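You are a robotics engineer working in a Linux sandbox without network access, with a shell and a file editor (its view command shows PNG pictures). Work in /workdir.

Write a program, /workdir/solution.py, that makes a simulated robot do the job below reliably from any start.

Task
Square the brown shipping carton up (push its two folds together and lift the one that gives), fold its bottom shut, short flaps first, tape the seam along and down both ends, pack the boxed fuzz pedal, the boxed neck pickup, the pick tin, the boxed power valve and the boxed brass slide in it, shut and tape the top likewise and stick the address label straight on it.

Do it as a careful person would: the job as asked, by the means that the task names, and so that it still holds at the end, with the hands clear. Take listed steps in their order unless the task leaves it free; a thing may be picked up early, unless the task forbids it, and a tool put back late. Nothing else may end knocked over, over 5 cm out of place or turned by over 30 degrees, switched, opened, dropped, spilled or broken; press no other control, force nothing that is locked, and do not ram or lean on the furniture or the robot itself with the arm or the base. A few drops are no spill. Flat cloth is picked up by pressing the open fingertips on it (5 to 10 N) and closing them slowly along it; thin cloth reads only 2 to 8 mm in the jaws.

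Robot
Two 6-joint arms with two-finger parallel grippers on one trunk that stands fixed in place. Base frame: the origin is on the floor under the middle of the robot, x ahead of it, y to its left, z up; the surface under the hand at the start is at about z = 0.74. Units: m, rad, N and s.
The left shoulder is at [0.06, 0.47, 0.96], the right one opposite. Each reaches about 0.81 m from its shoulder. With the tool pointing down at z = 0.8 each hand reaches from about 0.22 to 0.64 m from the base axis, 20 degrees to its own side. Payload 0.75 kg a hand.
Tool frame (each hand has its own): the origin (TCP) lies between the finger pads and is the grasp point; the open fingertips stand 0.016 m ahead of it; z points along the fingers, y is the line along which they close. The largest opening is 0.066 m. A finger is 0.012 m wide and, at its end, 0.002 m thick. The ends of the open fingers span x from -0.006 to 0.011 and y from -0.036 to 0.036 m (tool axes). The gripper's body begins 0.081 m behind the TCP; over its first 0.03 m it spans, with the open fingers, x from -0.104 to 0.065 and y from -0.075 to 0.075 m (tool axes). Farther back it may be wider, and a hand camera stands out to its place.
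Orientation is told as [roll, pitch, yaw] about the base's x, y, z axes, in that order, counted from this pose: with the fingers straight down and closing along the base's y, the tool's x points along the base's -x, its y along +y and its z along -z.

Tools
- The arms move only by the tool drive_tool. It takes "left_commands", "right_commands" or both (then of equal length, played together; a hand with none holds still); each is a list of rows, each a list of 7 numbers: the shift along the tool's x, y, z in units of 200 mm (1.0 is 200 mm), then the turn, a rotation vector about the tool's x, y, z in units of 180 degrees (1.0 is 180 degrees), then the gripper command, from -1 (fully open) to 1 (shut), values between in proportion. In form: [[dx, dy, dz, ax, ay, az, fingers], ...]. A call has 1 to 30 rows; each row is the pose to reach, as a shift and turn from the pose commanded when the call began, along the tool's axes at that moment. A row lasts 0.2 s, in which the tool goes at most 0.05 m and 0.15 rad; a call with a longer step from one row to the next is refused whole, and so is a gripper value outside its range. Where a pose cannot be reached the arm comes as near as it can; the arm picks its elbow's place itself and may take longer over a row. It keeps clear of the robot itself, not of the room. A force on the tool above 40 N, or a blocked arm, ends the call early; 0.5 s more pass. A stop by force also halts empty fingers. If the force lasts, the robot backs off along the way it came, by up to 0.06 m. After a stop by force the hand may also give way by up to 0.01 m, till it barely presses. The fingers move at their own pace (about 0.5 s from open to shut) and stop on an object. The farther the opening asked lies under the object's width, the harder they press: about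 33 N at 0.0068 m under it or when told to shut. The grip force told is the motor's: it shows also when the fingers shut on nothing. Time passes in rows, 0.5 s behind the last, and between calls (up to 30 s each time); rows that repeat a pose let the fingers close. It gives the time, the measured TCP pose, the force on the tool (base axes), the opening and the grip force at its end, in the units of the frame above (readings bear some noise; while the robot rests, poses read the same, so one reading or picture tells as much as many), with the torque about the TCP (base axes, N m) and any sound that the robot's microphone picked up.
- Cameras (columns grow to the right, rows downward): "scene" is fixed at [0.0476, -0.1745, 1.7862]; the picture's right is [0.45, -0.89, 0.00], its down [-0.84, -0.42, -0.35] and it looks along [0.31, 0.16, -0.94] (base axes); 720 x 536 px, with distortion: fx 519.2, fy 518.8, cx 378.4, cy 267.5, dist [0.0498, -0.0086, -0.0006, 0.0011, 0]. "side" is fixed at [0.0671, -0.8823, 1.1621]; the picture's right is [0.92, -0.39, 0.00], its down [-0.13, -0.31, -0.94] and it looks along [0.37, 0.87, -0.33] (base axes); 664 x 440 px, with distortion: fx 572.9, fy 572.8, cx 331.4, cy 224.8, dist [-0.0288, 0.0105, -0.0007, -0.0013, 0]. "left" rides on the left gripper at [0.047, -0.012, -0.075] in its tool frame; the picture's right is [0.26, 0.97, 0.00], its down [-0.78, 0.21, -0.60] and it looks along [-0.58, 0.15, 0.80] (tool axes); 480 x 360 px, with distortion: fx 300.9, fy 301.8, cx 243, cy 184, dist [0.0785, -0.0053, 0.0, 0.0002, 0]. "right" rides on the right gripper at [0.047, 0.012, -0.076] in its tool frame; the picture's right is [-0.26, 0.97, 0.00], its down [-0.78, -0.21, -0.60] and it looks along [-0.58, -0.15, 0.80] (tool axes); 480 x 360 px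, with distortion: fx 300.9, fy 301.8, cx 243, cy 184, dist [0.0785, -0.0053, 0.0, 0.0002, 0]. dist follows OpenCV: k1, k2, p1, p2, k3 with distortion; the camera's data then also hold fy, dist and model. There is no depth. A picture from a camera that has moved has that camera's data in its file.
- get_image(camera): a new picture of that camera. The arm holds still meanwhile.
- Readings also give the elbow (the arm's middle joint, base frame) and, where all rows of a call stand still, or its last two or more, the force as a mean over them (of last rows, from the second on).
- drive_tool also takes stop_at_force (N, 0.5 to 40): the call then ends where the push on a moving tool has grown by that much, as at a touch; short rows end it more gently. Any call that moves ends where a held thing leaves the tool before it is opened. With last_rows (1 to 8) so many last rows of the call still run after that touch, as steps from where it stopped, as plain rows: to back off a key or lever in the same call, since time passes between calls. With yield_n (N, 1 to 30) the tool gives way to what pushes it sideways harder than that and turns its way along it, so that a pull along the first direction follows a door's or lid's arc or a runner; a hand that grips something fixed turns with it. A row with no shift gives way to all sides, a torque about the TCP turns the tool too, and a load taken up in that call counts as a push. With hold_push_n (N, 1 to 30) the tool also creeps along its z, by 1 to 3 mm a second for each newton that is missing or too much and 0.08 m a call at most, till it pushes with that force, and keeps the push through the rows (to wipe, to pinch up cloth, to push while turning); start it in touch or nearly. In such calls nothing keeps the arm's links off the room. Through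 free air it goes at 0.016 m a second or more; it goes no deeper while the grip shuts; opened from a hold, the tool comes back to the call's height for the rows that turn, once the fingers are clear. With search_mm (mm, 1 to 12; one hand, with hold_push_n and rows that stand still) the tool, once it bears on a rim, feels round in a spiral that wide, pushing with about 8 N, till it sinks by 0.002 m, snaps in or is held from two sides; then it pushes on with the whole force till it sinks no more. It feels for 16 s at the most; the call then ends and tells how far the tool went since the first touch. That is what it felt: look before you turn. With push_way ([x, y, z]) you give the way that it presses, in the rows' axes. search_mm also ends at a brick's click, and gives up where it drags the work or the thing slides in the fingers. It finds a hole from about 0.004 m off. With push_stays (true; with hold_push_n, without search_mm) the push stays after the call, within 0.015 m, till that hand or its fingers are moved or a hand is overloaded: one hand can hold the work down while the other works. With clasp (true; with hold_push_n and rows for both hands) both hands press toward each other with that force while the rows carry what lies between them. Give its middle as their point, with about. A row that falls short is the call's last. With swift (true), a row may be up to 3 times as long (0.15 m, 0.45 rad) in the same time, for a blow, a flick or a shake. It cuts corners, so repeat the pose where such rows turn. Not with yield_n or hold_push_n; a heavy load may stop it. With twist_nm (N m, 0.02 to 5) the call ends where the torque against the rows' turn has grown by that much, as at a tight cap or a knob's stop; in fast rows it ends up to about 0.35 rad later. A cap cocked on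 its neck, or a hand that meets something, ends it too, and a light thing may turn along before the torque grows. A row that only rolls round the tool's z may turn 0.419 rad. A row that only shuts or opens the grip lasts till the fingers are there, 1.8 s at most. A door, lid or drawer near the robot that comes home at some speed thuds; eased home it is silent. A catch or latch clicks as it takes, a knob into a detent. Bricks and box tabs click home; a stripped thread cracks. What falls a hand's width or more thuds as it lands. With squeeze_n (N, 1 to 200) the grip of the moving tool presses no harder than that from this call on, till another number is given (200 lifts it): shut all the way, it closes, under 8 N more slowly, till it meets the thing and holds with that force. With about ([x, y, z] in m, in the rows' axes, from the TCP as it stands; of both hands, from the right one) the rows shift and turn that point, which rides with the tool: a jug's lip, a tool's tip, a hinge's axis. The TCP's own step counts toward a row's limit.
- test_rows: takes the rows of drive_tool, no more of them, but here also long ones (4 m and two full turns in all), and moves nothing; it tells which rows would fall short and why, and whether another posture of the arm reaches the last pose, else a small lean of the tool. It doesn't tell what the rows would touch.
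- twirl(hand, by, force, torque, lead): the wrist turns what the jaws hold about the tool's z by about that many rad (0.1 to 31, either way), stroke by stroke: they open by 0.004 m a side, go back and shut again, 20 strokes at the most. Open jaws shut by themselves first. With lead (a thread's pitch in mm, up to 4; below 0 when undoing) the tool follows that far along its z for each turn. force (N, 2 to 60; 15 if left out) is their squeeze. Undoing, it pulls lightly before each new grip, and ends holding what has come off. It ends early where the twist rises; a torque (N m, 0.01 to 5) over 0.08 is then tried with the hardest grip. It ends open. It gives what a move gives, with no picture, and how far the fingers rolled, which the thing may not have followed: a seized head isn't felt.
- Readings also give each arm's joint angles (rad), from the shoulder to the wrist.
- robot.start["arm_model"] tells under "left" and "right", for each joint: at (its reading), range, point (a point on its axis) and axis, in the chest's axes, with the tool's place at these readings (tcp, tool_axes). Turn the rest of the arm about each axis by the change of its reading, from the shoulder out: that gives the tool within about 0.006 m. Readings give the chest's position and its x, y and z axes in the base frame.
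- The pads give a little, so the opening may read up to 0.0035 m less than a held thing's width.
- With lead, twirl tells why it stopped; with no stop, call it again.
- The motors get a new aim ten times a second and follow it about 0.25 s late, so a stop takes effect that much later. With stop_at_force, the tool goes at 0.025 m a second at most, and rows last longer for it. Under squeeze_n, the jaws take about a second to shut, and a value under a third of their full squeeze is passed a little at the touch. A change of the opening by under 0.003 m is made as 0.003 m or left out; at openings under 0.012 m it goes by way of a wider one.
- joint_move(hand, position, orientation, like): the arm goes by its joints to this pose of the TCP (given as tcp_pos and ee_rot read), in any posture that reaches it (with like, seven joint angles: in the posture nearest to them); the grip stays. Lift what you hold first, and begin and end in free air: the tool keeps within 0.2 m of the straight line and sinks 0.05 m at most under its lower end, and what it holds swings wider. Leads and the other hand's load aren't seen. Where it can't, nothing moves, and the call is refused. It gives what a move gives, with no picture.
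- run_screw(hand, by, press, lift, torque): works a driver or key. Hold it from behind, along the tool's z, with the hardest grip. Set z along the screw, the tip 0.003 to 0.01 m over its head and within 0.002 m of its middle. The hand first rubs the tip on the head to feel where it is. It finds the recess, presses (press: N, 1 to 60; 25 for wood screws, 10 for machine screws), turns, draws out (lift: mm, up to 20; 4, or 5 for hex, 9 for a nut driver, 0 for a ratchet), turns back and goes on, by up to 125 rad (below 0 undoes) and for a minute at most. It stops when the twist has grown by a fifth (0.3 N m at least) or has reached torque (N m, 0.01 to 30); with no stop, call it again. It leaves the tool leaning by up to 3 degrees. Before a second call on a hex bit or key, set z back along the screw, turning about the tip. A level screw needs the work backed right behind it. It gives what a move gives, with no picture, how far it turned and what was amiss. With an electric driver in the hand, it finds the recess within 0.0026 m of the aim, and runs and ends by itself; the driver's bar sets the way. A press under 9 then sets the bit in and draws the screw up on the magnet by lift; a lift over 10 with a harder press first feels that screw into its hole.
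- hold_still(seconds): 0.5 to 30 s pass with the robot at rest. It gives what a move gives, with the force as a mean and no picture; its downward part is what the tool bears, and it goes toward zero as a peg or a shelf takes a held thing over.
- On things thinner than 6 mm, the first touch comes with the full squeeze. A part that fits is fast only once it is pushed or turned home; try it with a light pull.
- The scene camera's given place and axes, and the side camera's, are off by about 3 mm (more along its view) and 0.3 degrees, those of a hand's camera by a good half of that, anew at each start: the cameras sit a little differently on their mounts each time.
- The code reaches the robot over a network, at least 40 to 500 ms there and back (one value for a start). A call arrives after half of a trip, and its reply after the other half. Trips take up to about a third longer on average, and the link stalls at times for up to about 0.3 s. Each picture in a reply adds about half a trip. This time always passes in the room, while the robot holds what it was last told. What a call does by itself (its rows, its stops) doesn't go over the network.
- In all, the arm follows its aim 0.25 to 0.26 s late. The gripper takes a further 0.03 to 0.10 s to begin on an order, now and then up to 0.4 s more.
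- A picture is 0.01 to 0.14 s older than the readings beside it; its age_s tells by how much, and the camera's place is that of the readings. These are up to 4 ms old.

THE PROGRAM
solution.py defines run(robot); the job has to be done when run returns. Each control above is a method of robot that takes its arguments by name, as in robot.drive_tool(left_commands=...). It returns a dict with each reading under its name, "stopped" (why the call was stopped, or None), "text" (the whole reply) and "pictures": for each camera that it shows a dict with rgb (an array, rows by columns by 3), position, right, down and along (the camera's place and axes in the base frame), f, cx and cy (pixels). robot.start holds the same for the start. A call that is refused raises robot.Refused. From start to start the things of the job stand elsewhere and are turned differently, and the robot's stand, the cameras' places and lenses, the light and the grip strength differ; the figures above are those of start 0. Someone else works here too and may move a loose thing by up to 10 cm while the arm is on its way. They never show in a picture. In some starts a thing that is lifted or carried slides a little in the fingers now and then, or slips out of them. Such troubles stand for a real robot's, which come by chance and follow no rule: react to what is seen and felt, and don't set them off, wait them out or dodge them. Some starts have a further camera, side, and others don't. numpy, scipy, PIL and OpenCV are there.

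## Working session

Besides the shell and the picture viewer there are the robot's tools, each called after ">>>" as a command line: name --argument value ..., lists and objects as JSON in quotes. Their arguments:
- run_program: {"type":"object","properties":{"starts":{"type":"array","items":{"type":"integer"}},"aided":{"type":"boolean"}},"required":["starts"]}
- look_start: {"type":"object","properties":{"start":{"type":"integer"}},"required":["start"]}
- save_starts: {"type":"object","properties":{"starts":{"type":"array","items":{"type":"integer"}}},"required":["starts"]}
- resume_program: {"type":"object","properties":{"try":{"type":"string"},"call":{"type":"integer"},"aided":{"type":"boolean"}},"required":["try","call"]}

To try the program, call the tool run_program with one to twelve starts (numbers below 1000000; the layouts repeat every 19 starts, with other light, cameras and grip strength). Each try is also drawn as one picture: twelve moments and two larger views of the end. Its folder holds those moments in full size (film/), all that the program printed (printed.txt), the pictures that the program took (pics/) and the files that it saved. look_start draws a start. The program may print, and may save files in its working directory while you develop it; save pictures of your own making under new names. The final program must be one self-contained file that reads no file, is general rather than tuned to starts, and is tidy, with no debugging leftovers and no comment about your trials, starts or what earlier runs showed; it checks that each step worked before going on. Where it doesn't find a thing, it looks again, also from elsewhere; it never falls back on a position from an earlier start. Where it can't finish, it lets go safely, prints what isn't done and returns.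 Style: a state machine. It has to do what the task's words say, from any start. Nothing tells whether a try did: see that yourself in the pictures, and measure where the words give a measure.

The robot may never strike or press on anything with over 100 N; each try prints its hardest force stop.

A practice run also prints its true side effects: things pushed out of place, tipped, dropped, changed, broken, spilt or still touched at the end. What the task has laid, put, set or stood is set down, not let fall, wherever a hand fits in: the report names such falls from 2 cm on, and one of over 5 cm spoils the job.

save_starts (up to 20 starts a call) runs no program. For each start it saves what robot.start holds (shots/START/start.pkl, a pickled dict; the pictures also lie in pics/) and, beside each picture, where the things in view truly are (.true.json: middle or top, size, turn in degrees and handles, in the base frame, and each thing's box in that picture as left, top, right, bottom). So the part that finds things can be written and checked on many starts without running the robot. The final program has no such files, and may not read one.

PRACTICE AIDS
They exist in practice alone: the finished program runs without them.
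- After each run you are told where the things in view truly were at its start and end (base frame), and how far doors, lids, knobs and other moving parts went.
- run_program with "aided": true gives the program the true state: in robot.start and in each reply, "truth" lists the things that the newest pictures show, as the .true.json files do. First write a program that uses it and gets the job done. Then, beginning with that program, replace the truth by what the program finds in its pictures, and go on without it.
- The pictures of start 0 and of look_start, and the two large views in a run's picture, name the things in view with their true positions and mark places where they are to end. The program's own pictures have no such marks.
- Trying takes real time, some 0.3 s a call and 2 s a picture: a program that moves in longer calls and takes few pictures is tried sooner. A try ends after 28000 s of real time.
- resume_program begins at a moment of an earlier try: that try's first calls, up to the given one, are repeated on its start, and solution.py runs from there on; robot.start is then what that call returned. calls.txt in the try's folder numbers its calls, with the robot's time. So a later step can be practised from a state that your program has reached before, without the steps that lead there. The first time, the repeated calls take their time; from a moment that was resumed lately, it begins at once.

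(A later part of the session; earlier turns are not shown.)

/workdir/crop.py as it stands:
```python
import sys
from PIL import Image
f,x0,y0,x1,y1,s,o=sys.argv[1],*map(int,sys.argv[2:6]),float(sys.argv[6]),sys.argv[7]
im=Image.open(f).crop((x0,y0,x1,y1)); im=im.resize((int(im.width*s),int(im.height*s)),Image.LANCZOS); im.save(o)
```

View /workdir/v/a.png

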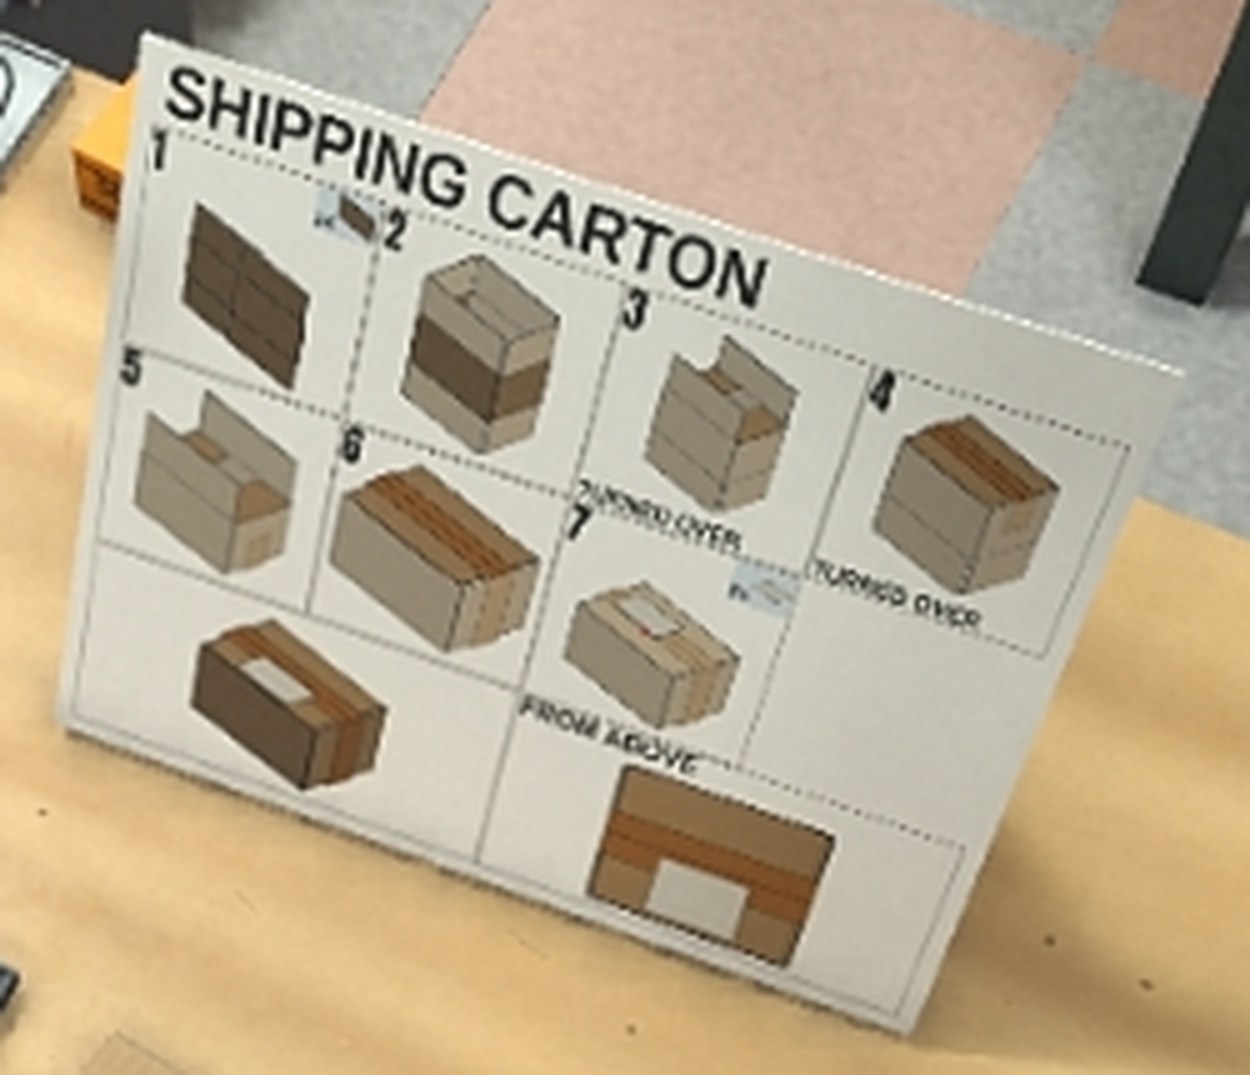

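View /workdir/v/b.png

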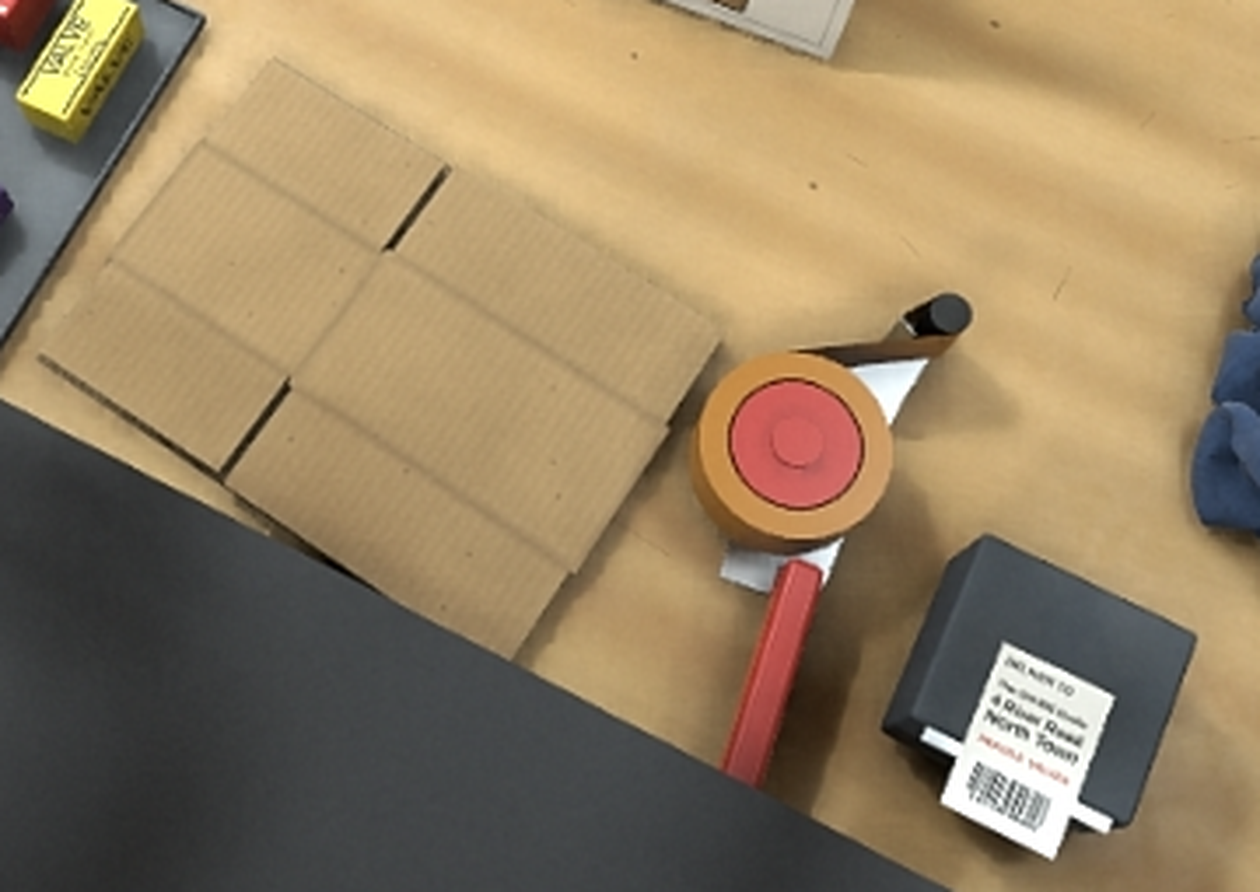

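View /workdir/v/c.png

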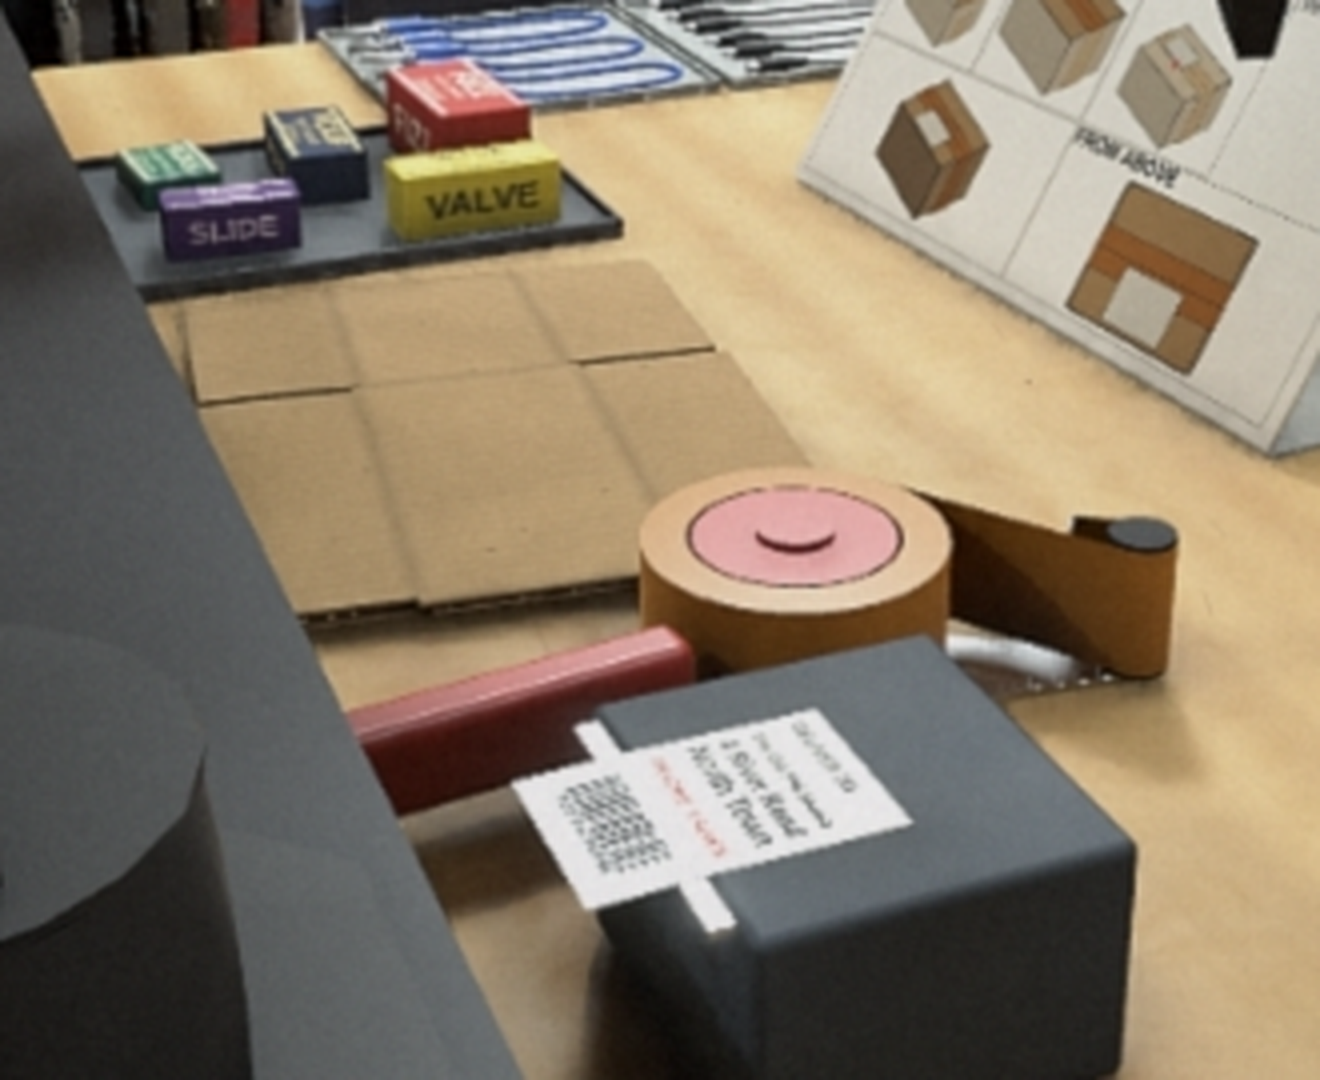

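View /workdir/v/m0.png

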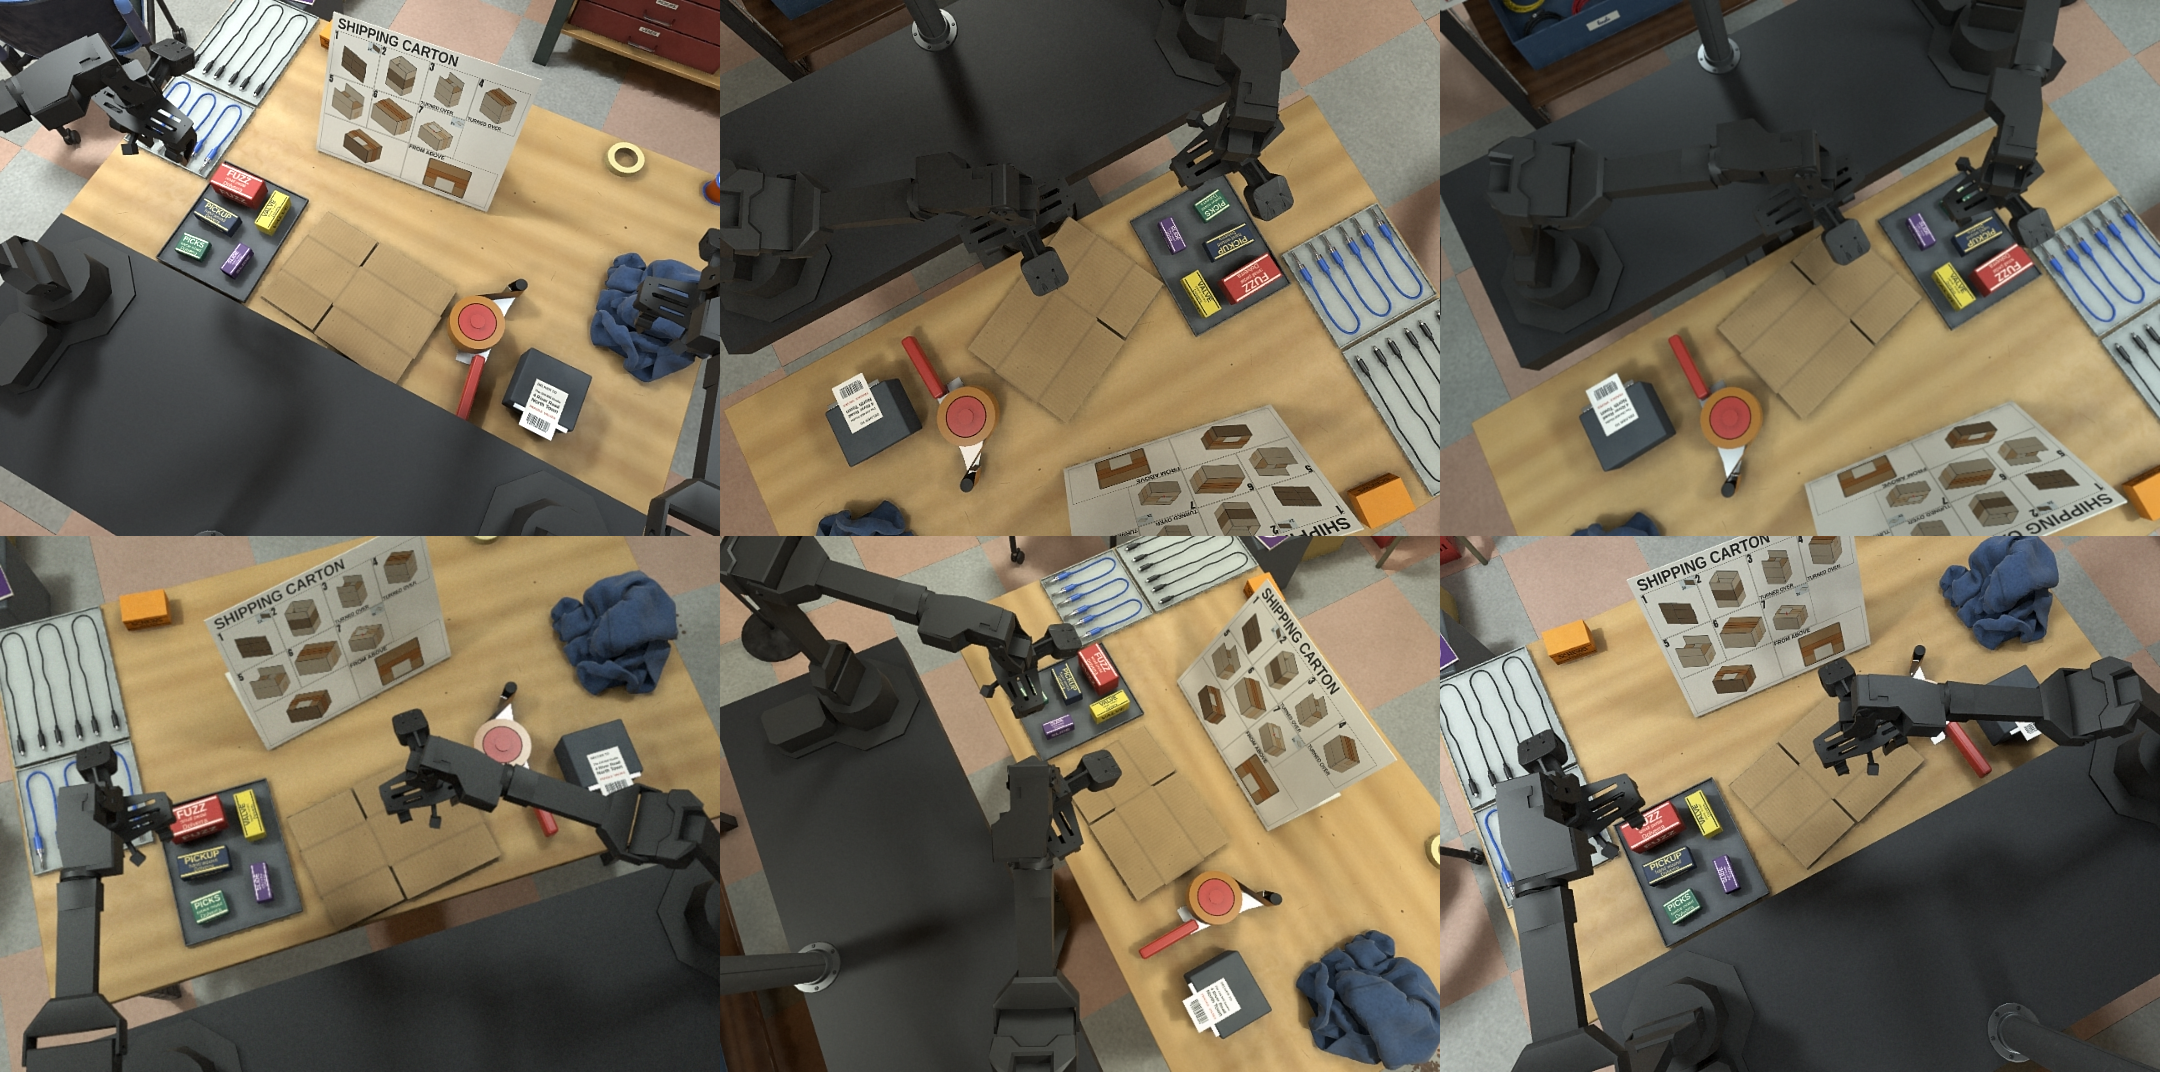

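```bash
cd /workdir; python3 - <<'E'
from PIL import Image
W=Image.new('RGB',(540*4,402*3))
for i,s in enumerate(range(6,18)):
    W.paste(Image.open(f'shots/{s}/pics/000_scene.png').resize((540,402),Image.LANCZOS),((i%4)*540,(i//4)*402))
W.save('v/a.png')
W=Image.new('RGB',(664*3,440*2))
for i,s in enumerate([0,1,3,6,8,15]):
    W.paste(Image.open(f'shots/{s}/pics/000_side.png'),((i%3)*664,(i//3)*440))
W.save('v/b.png')
import pickle
for s in range(19):
    d=pickle.load(open(f'shots/{s}/start.pkl','rb'))
    p=d['pictures']['side']; print(s,p['position'],p['along'],p['f'],p['rgb'].shape,d['pictures']['scene']['rgb'].shape,d['pictures']['left']['f'])
E
```

```text
0 [ 0.0671 -0.8823  1.1621] [ 0.3668  0.8684 -0.3336] 572.9 (440, 664, 3) (536, 720, 3) 300.9
1 [0.2358 0.827  1.1748] [ 0.1982 -0.8937 -0.4026] 557.3 (440, 664, 3) (536, 720, 3) 300.9
2 [0.3411 0.7552 1.265 ] [-0.0087 -0.8637 -0.504 ] 525.6 (440, 664, 3) (536, 720, 3) 300.9
3 [ 0.0948 -1.1955  1.1796] [ 0.2442  0.9382 -0.2453] 572.9 (440, 664, 3) (536, 720, 3) 300.9
4 [0.0556 0.7347 1.2361] [ 0.4541 -0.7329 -0.5066] 572.9 (440, 664, 3) (536, 720, 3) 300.9
5 [0.0257 0.8745 1.1361] [ 0.3511 -0.8657 -0.3567] 522.2 (440, 664, 3) (536, 720, 3) 300.9
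6 [0.0318 0.8419 1.2284] [ 0.2973 -0.8188 -0.4911] 522.8 (440, 664, 3) (536, 720, 3) 300.9
7 [0.1899 0.7987 1.1005] [ 0.2181 -0.9206 -0.324 ] 547.0 (440, 664, 3) (536, 720, 3) 300.9
8 [0.2686 0.9599 1.1067] [ 0.1636 -0.9281 -0.3346] 541.5 (440, 664, 3) (536, 720, 3) 300.9
9 [0.2419 1.2428 1.1078] [ 0.0801 -0.9782 -0.1916] 572.9 (440, 664, 3) (536, 720, 3) 300.9
10 [0.1695 0.8307 1.2797] [ 0.2351 -0.8075 -0.541 ] 484.4 (440, 664, 3) (536, 720, 3) 300.9
11 [-0.2906  0.3964  1.2687] [ 0.7693 -0.4397 -0.4636] 572.9 (440, 664, 3) (536, 720, 3) 300.9
12 [0.15   0.8109 1.1051] [ 0.1926 -0.9239 -0.3306] 545.4 (440, 664, 3) (536, 720, 3) 300.9
13 [0.4458 0.8196 1.1492] [-0.0644 -0.9364 -0.3449] 552.3 (440, 664, 3) (536, 720, 3) 300.9
14 [0.1818 0.8239 1.2895] [ 0.2513 -0.8094 -0.5308] 522.9 (440, 664, 3) (536, 720, 3) 300.9
15 [0.9127 0.5028 1.2185] [-0.7358 -0.5075 -0.4484] 524.9 (440, 664, 3) (536, 720, 3) 300.9
16 [0.5    0.8576 1.2262] [-0.2721 -0.8387 -0.4718] 509.5 (440, 664, 3) (536, 720, 3) 300.9
17 [-0.4244  1.3661  1.5761] [ 0.5088 -0.7313 -0.4542] 572.9 (440, 664, 3) (536, 720, 3) 300.9
18 [0.1553 0.9256 1.1566] [ 0.2605 -0.879  -0.3994] 534.7 (440, 664, 3) (536, 720, 3) 300.9
```

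View /workdir/v/a.png

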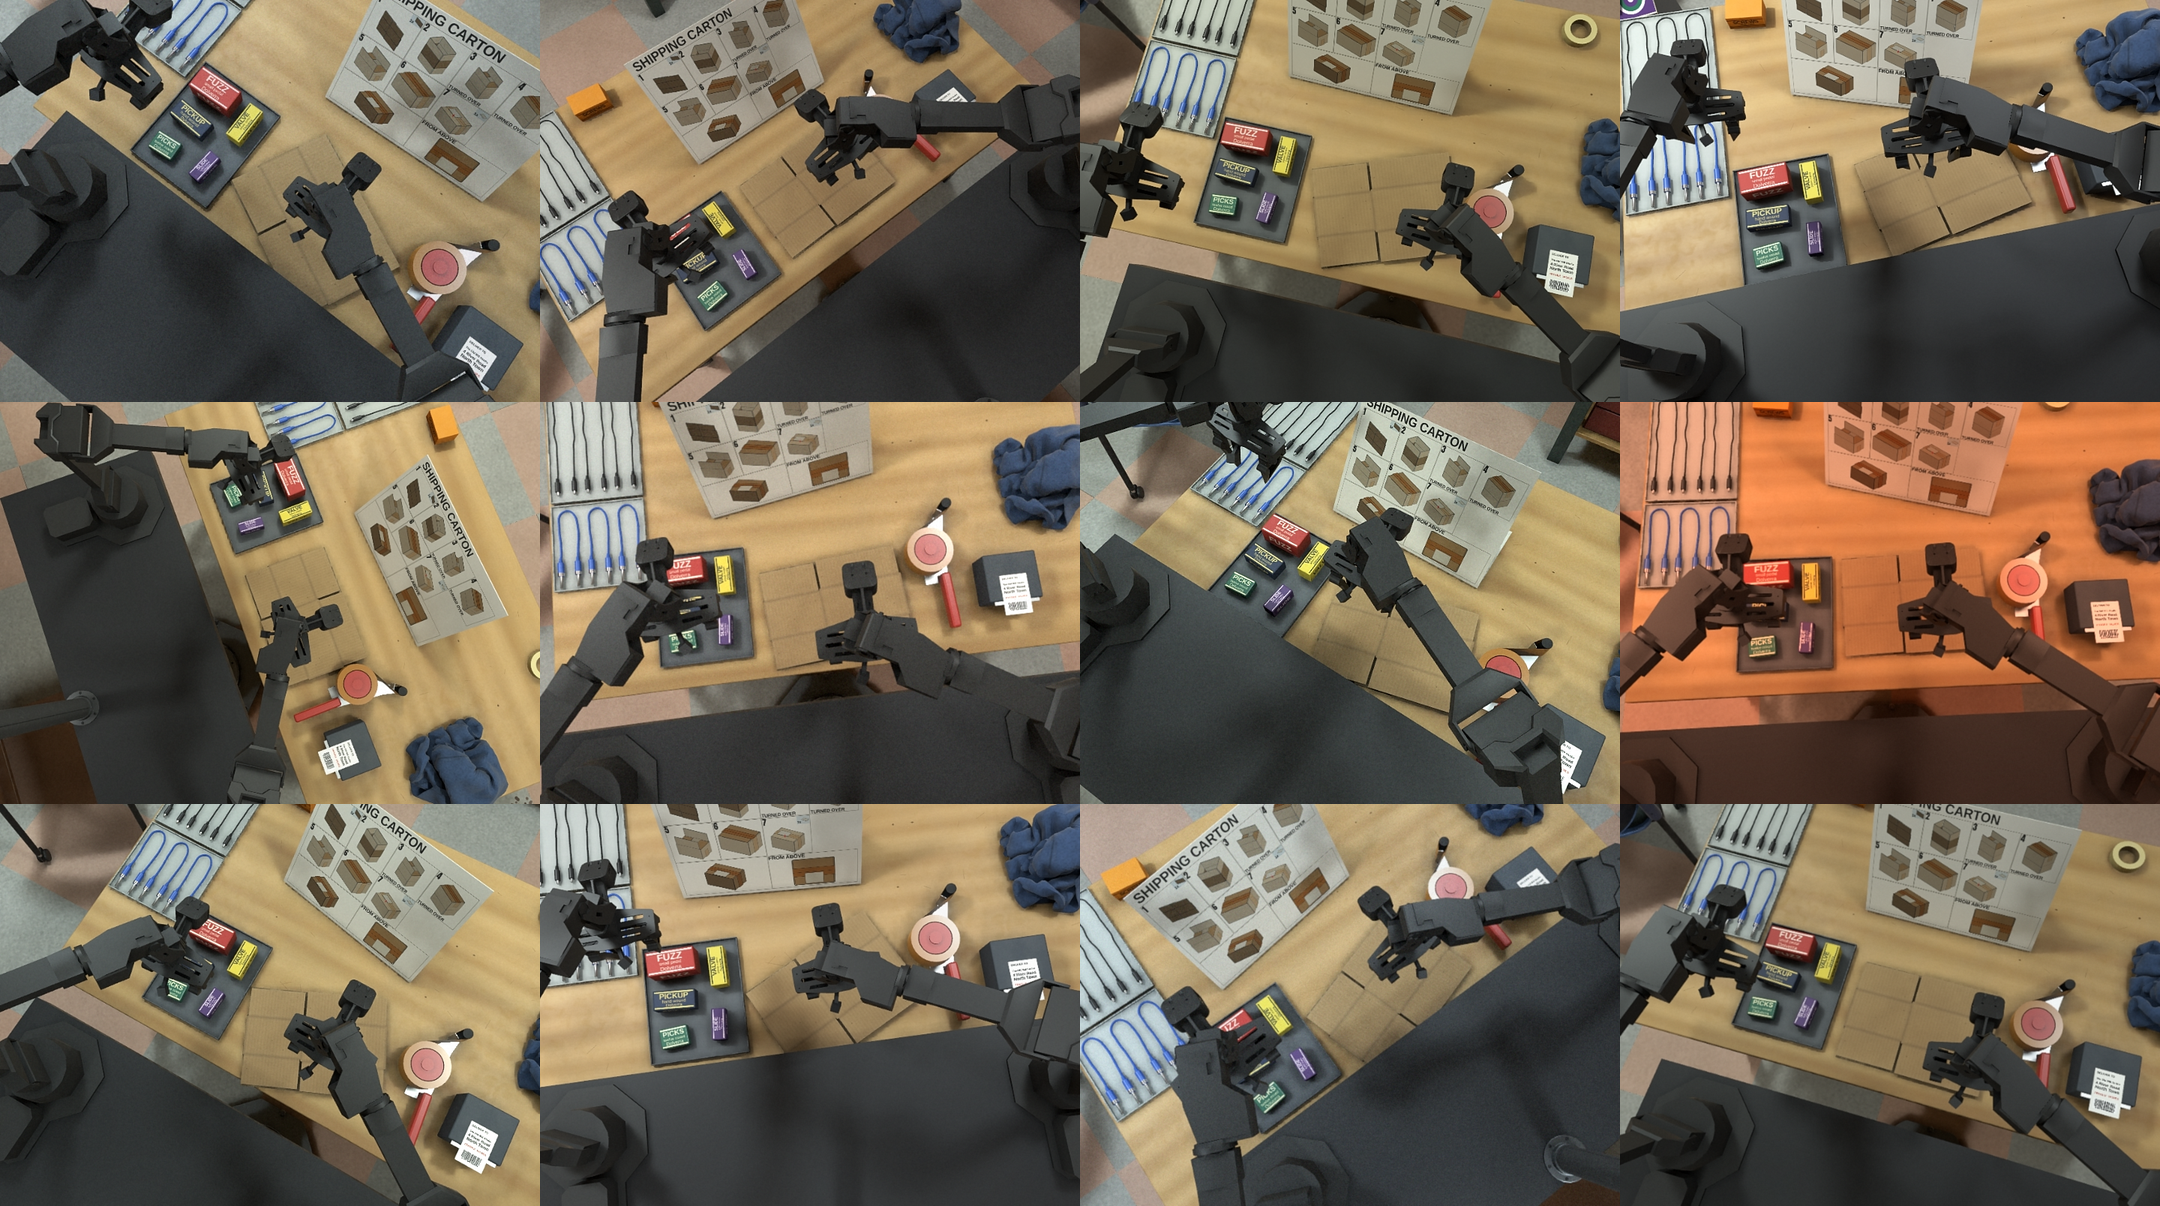

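View /workdir/v/b.png

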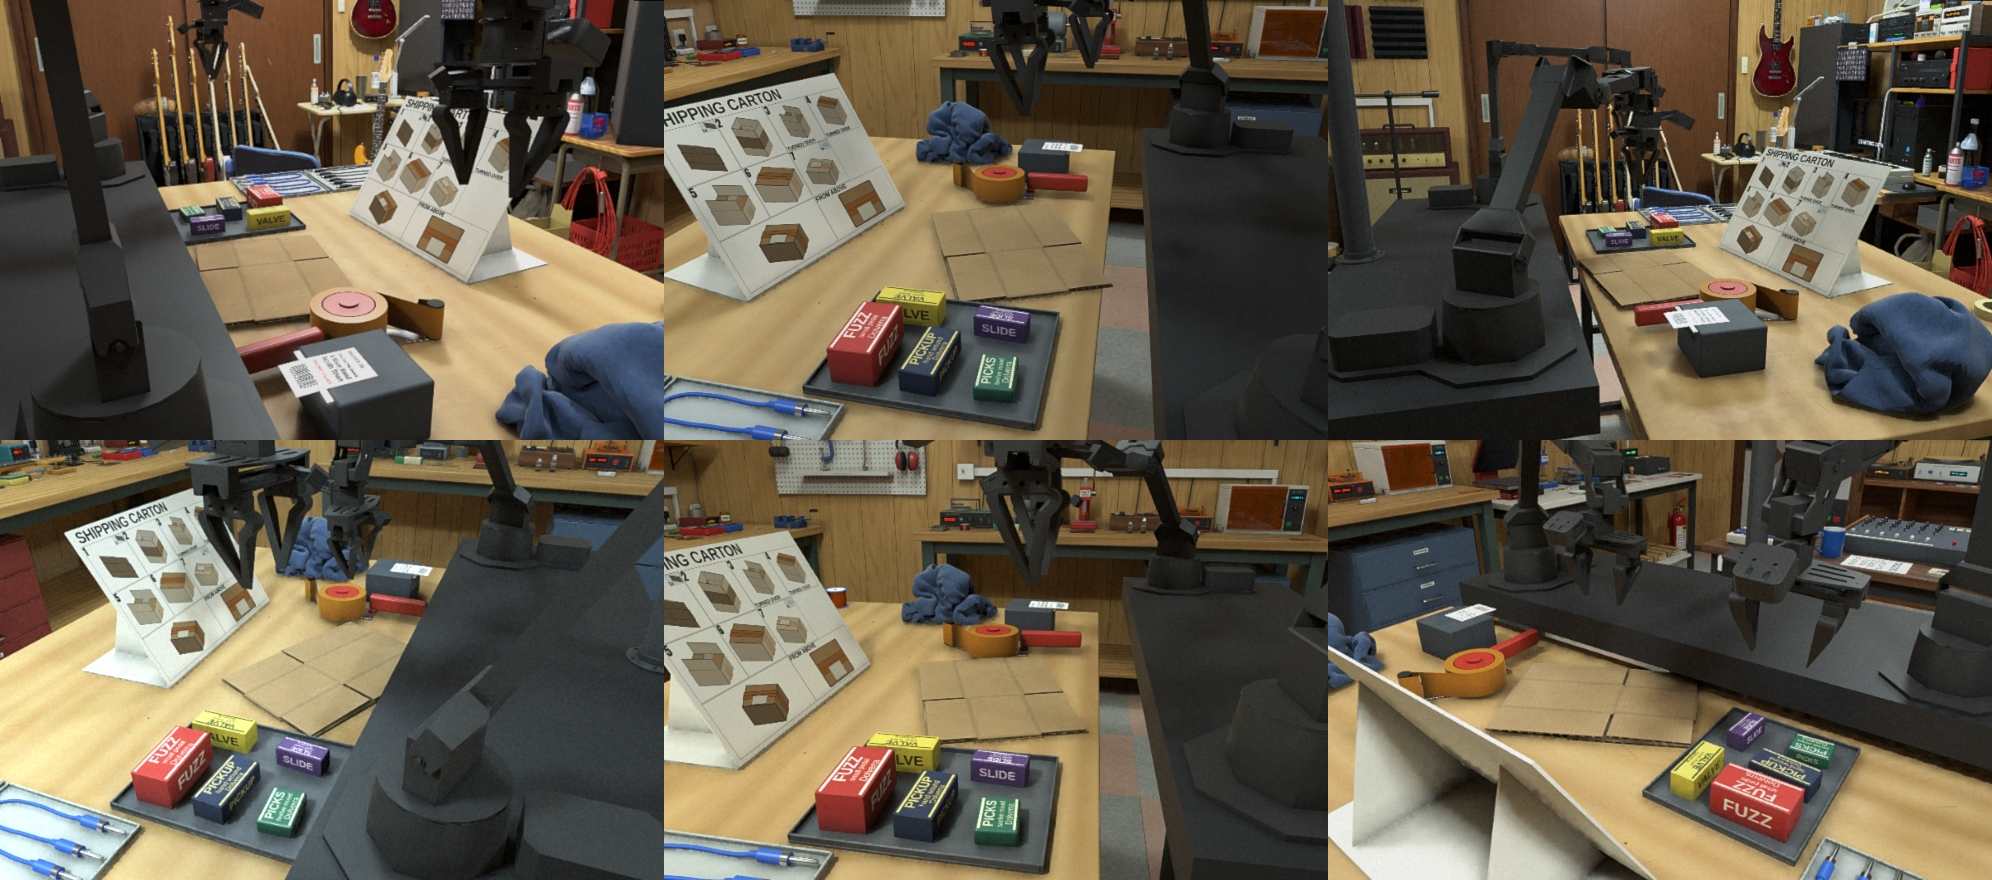

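```bash
cd /workdir; python3 -c "import numpy,scipy,cv2,PIL;print(numpy.__version__,scipy.__version__,cv2.__version__,PIL.__version__)"; python3 -c "import matplotlib" ; which gcc g++ cc; 
cat > solution.py <<'E'
import numpy as np, time
from scipy.spatial.transform import Rotation as Rot
R0=np.diag([-1.,1,-1])
def rpy(r,p,y): return Rot.from_euler('xyz',[r,p,y]).as_matrix()@R0
def run(robot):
    s=robot.start
    print(dir(robot))
    cmd={h:[np.array(s[h+'_tcp_pos']),rpy(*s[h+'_ee_rot'])] for h in('left','right')}
    def go(h,p,R,g=-1):
        p=np.array(p);p0,Rr=cmd[h]
        d=Rr.T@(p-p0); w=Rot.from_matrix(Rr.T@R).as_rotvec()
        n=int(max(np.linalg.norm(d)/.04,np.linalg.norm(w)/.13))+1
        rows=[[*(d*k/n/.2),*(w*k/n/np.pi),g] for k in range(1,n+1)]
        t=time.time()
        r=robot.drive_tool(**{h+'_commands':[[float(x) for x in q] for q in rows]})
        cmd[h]=[p,R]
        print('GO',h,p,n,'real',time.time()-t,list(r['pictures']),r['stopped'],r['time_s'],r[h+'_tcp_pos'],r[h+'_ee_rot'],r[h+'_ft_force'])
        return r
    r=go('right',[.36,-.3,.95],rpy(0,0,0)); print(r['text']); print(r.keys())
    robot.get_image(camera='right')
    go('right',[.44,-.24,.84],rpy(0,0,0)); robot.get_image(camera='right')
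    go('right',[.50,-.24,.84],rpy(0,0,0)); robot.get_image(camera='right')
    go('right',[.46,-.30,.84],rpy(0,0,1.57)); robot.get_image(camera='right')
    go('right',[.46,-.22,.84],rpy(0,0,1.57)); robot.get_image(camera='right')
    robot.get_image(camera='side');robot.get_image(camera='scene')
    go('right',[.48,-.33,.80],rpy(0,0,1.57)@Rot.from_rotvec([0,.5,0]).as_matrix()); robot.get_image(camera='right')
    robot.get_image(camera='side')
    go('right',[.46,-.25,.9],rpy(0,0,0))
    go('right',[.46,-.25,.84],rpy(0,0,-1.57)); robot.get_image(camera='right')
    go('right',[.46,-.18,.84],rpy(0,0,-1.57)); robot.get_image(camera='right')
    robot.get_image(camera='side')
    go('left',[.38,.18,.82],rpy(0,0,0),1); robot.get_image(camera='left')
    robot.get_image(camera='side')
    print(robot.test_rows(left_commands=[[0,0,-1,0,0,0,1],[0,-2,0,0,0,0,1],[-3,0,0,0,0,0,1]])['text'])
E
```

```text
2.3.5 1.16.1 4.12.0 12.3.0Traceback (most recent call last):
  File "<string>", line 1, in <module>
    import matplotlib
ModuleNotFoundError: No module named 'matplotlib'
which: no gcc in (/usr/local/sbin:/usr/local/bin:/usr/sbin:/usr/bin:/sbin:/bin)
which: no g++ in (/usr/local/sbin:/usr/local/bin:/usr/sbin:/usr/bin:/sbin:/bin)
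which: no cc in (/usr/local/sbin:/usr/local/bin:/usr/sbin:/usr/bin:/sbin:/bin)
```

>>> run_program --starts '[0]' --aided true

```text
start 0: the program ran to its end; ended at 26 s after 25 calls; force stops 0; side effects: none; picture: runs/002_start0/film.png
truly, at the start (base frame, m): brown shipping carton middle [0.329, 0.079, 0.742], turned -97.0 degrees; boxed fuzz pedal middle [0.415, 0.357, 0.768], turned -88.0 degrees; brown shipping carton inside top [0.285, 0.085, 0.813], turned -97.0 degrees; boxed neck pickup middle [0.332, 0.362, 0.759], turned -93.0 degrees; pick tin middle [0.25, 0.372, 0.754], turned -85.0 degrees; boxed power valve middle [0.395, 0.259, 0.762], turned 1.0 degrees; boxed brass slide middle [0.265, 0.27, 0.759], turned -4.0 degrees; address label middle [0.262, -0.4, 0.815], turned -90.0 degrees; label feeder middle [0.3, -0.4, 0.777], turned -90.0 degrees; blue tour t-shirt middle [0.541, -0.537, 0.786], its own corners (two of the hem, then the upper outer ends) [[0.584, -0.438, 0.742], [0.565, -0.47, 0.741], [0.502, -0.44, 0.771], [0.515, -0.441, 0.744]], the middle of its top edge [0.52, -0.595, 0.819], 12% lying open; order tray middle [0.33, 0.322, 0.746], turned -90.0 degrees; red tape gun middle [0.328, -0.246, 0.769], turned 6.0 degrees; patch plug middle [0.448, 0.466, 0.75], turned -90.0 degrees; patch plug middle [0.448, 0.506, 0.75], turned -90.0 degrees; brown shipping carton left bottom flap middle [0.251, 0.119, 0.748], turned to 0.0 degrees (shut 90.0, open 0.0); brown shipping carton left wall middle [0.333, 0.109, 0.748], turned to 2.0 degrees (shut 90.0, open 0.0)
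truly, at the end (base frame, m): brown shipping carton middle [0.329, 0.079, 0.742], turned -97.0 degrees; boxed fuzz pedal middle [0.415, 0.357, 0.768], turned -88.0 degrees; brown shipping carton inside top [0.285, 0.085, 0.813], turned -97.0 degrees; boxed neck pickup middle [0.332, 0.362, 0.759], turned -93.0 degrees; pick tin middle [0.25, 0.372, 0.754], turned -85.0 degrees; boxed power valve middle [0.395, 0.259, 0.762], turned 1.0 degrees; boxed brass slide middle [0.265, 0.27, 0.759], turned -4.0 degrees; address label middle [0.262, -0.4, 0.815], turned -90.0 degrees; brown shipping carton left wall middle [0.333, 0.109, 0.748], turned to 2.0 degrees (shut 90.0, open 0.0); brown shipping carton left top flap middle [0.415, 0.099, 0.748], turned to 0.0 degrees (shut 90.0, open 0.0); brown shipping carton front top flap middle [0.415, 0.069, 0.742], turned to 0.0 degrees (shut 90.0, open 0.0); red tape gun middle [0.328, -0.246, 0.769], turned 6.0 degrees; brown shipping carton back top flap middle [0.398, -0.07, 0.751], turned to 0.0 degrees (shut 90.0, open 0.0); brown shipping carton left bottom flap middle [0.251, 0.119, 0.748], turned to 0.0 degrees (shut 90.0, open 0.0); order tray middle [0.33, 0.322, 0.746], turned -90.0 degrees; brown shipping carton front bottom flap middle [0.244, 0.09, 0.742], turned to 0.0 degrees (shut 90.0, open 0.0)
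truly, parts that move: brown shipping carton left bottom flap turns from 90 (shut) to 0 (open) degrees: 0 at the start, 0 to 0 on the way, 0 at the end; brown shipping carton left wall turns from 90 (shut) to 0 (open) degrees: 2 at the start, 2 to 2 on the way, 2 at the end; brown shipping carton right wall turns from 90 (shut) to 0 (open) degrees: 2 at the start, 2 to 2 on the way, 2 at the end; brown shipping carton back top flap turns from 90 (shut) to 0 (open) degrees: 0 at the start, 0 to 0 on the way, 0 at the end; brown shipping carton back wall turns from 90 (shut) to 0 (open) degrees: 178 at the start, 178 to 178 on the way, 178 at the end; brown shipping carton right bottom flap turns from 90 (shut) to 0 (open) degrees: -0 at the start, -0 to -0 on the way, -0 at the end; brown shipping carton back bottom flap turns from 90 (shut) to 0 (open) degrees: 0 at the start, 0 to 0 on the way, 0 at the end; brown shipping carton right top flap turns from 90 (shut) to 0 (open) degrees: -0 at the start, -0 to -0 on the way, -0 at the end

left_ee_rot: [0.009, 0.016, -0.004]
left_ft_force: [-0.7, -0.2, 0.9]
left_ft_torque: [0.05, 0.01, -0.01]
left_finger_gap: 0.0659
left_grasp_force: 0.0
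left_joint angles: [0.489, -0.243, 0.0, 1.796, 0.0, 1.607, 0.485]
left_elbow: [0.0471, 0.477, 1.2663]
right_tcp_pos: [0.3618, -0.3016, 0.9554]
right_ee_rot: [-0.002, -0.009, 0.004]
right_ft_force: [-0.2, 1.3, 1.4]
right_ft_torque: [0.01, 0.04, 0.04]
right_finger_gap: 0.0659
right_grasp_force: 0.0
right_joint angles: [0.513, 0.01, 0.0, 1.915, -0.007, 1.21, 0.51]
right_elbow: [0.115, -0.4389, 1.259]
right joints allow a turn about the tool's z of: [2.443, -3.491]
chest position: [-0.0001, -0.0001, 0.9599]
chest axes: [[1.0, 0.0, 0.0], [0.0, 1.0, 0.0], [0.0, 0.0, 1.0]]
dict_keys(['stopped', 'text', 'time_s', 'left_tcp_pos', 'left_ee_rot', 'left_ft_force', 'left_ft_torque', 'left_finger_gap', 'left_grasp_force', 'left_joint angles', 'left_elbow', 'right_tcp_pos', 'right_ee_rot', 'right_ft_force', 'right_ft_torque', 'right_finger_gap', 'right_grasp_force', 'right_joint angles', 'right_elbow', "right joints allow a turn about the tool's z of", 'chest position', 'chest axes', 'truth', 'pictures'])
GO right [ 0.44 -0.24  0.84] 4 real 1.4204118251800537 [] None 3.5 [0.4393, -0.2446, 0.8397] [-0.012, 0.005, 0.0] [-5.0, -2.1, 1.0]
GO right [ 0.5  -0.24  0.84] 2 real 1.1414575576782227 [] None 5.0 [0.4989, -0.242, 0.8388] [-0.012, 0.004, -0.003] [-5.5, -2.9, 0.7]
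GO right [ 0.46 -0.3   0.84] 13 real 3.3600213527679443 [] None 8.6 [0.4607, -0.3002, 0.8336] [0.009, 0.01, 1.566] [5.3, 2.7, -1.4]
GO right [ 0.46 -0.22  0.84] 3 real 1.3618905544281006 [] None 10.3 [0.4607, -0.2236, 0.8409] [0.002, 0.01, 1.576] [-5.4, -2.8, 0.6]
GO right [ 0.48 -0.33  0.8 ] 4 real 1.5389883518218994 [] None 12.8 [0.4797, -0.3316, 0.8029] [0.007, 0.501, 1.581] [-5.7, -2.7, 1.2]
GO right [ 0.46 -0.25  0.9 ] 13 real 2.9866950511932373 [] None 16.8 [0.4631, -0.2541, 0.8912] [-0.021, 0.009, 0.0] [6.0, 3.1, -1.8]
GO right [ 0.46 -0.25  0.84] 13 real 2.7158329486846924 [] None 20.1 [0.4638, -0.2514, 0.8435] [0.009, -0.005, -1.567] [0.7, 0.3, 1.6]
GO right [ 0.46 -0.18  0.84] 2 real 1.099149465560913 [] None 21.6 [0.4589, -0.1824, 0.838] [-0.002, -0.014, -1.568] [-5.0, -2.7, 0.2]
GO left [0.38 0.18 0.82] 8 real 2.164726972579956 [] None 24.6 [0.3786, 0.1838, 0.8211] [0.01, 0.003, -0.002] [-3.6, 4.5, 1.2]
left hand would fall short: row 2, 3 (row 2: the arm is stretched; short by 0.231 m and 0.0 rad; no clear posture reaches the last pose from here)
```

```bash
cd /workdir; ls runs/002_start0 runs/002_start0/*/; head -c 1500 runs/002_start0/printed.txt; cat runs/002_start0/calls.txt | cut -c1-200| head -8; cat > mont.py <<'E'
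import sys
from PIL import Image,ImageDraw
out=sys.argv[1];cols=int(sys.argv[2]);w=int(sys.argv[3]);fs=sys.argv[4:]
ims=[Image.open(f).convert('RGB') for f in fs]
ims=[i.resize((w,int(i.height*w/i.width)),Image.LANCZOS) for i in ims]
h=max(i.height for i in ims);rows=(len(ims)+cols-1)//cols
W=Image.new('RGB',(w*cols,h*rows))
for k,i in enumerate(ims):
    ImageDraw.Draw(i).text((3,3),fs[k].split('/')[-1][:-4],fill=(0,255,0))
    W.paste(i,((k%cols)*w,(k//cols)*h))
W.save(out)
E
python3 mont.py v/a.png 3 640 runs/002_start0/pics/*right.png runs/002_start0/pics/*left.png; python3 mont.py v/b.png 2 900 runs/002_start0/pics/*side.png
```

```text
runs/002_start0:
calls.txt
film
film.png
pics
printed.txt
solution.py

runs/002_start0/film/:
00_0s.png
01_5s.png
02_5s.png
03_10s.png
04_10s.png
05_11s.png
06_11s.png
07_17s.png
08_17s.png
09_22s.png
10_22s.png
11_26s.png

runs/002_start0/pics/:
000_left.json
000_left.png
000_right.json
000_right.png
000_scene.json
000_scene.png
000_side.json
000_side.png
002_right.json
002_right.png
004_right.json
004_right.png
006_right.json
006_right.png
009_right.json
009_right.png
012_right.json
012_right.png
013_side.json
013_side.png
014_scene.json
014_scene.png
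016_right.json
016_right.png
017_side.json
017_side.png
021_right.json
021_right.png
023_right.json
023_right.png
024_side.json
024_side.png
027_left.json
027_left.png
028_side.json
028_side.png
['Refused', '__class__', '__copy__', '__deepcopy__', '__delattr__', '__dict__', '__dir__', '__doc__', '__eq__', '__firstlineno__', '__format__', '__ge__', '__getattr__', '__getattribute__', '__getstate__', '__gt__', '__hash__', '__init__', '__init_subclass__', '__le__', '__lt__', '__module__', '__ne__', '__new__', '__reduce__', '__reduce_ex__', '__repr__', '__setattr__', '__sizeof__', '__static_attributes__', '__str__', '__subclasshook__', '__weakref__', '_answer', '_n', 'start']
GO right [ 0.36 -0.3   0.95] 5 real 1.3276078701019287 [] None 1.7 [0.3618, -0.3016, 0.9554] [-0.002, -0.009, 0.004] [-0.2, 1.3, 1.4]
time_s: 1.7
left_tcp_pos: [0.3087, 0.3376, 1.071]
left_ee_rot: [0.009, 0.016, -0.004]
left_ft_force: [-0.7, -0.2, 0.9]
left_ft_torque: [0.05, 0.01, -0.01]
left_finger_gap: 0.0659
left_grasp_force: 0.0
left_joint angles: [0.489, -0.243, 0.0, 1.796, 0.0, 1.607, 0.485]
left_elbow: [0.0471, 0.477, 1.2663]
right_tcp_pos: [0.3618, -0.3016, 0.9554]
right_ee_rot: [-0.002, -0.009, 0.004]
right_ft_force: [-0.2, 1.3, 1.4]
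right_ft_torque: [0.01, 0.04, 0.04]
right_finger_gap: 0.0659
right_grasp_force: 0.0
right_joint angles: [0.513, 0.01, 0.0, 1.915, -0.007, 1.21, 0.51]
right_elbow: [0.115, -0.4389, 1.259]
right joints allow a turn about the tool's z of: [2.443, -3.491]
chest position: [-0.0001, -0.0001, 0.9599]
chest axes: [[1.0, 0.0, 0.0], [0.0, 1.0, 0.0], [0.0, 0.0, 1.0]]
dict_keys(['stopped', 'text', 'time_s', 'left_tcp_pos', 'left_ee_rot', 'left_ft_force', 'left_ft_torque', '1 1.7 s drive_tool
2 1.9 s get_image
3 3.5 s drive_tool
4 3.7 s get_image
5 5.0 s drive_tool
6 5.2 s get_image
7 8.6 s drive_tool
8 8.8 s get_image
```

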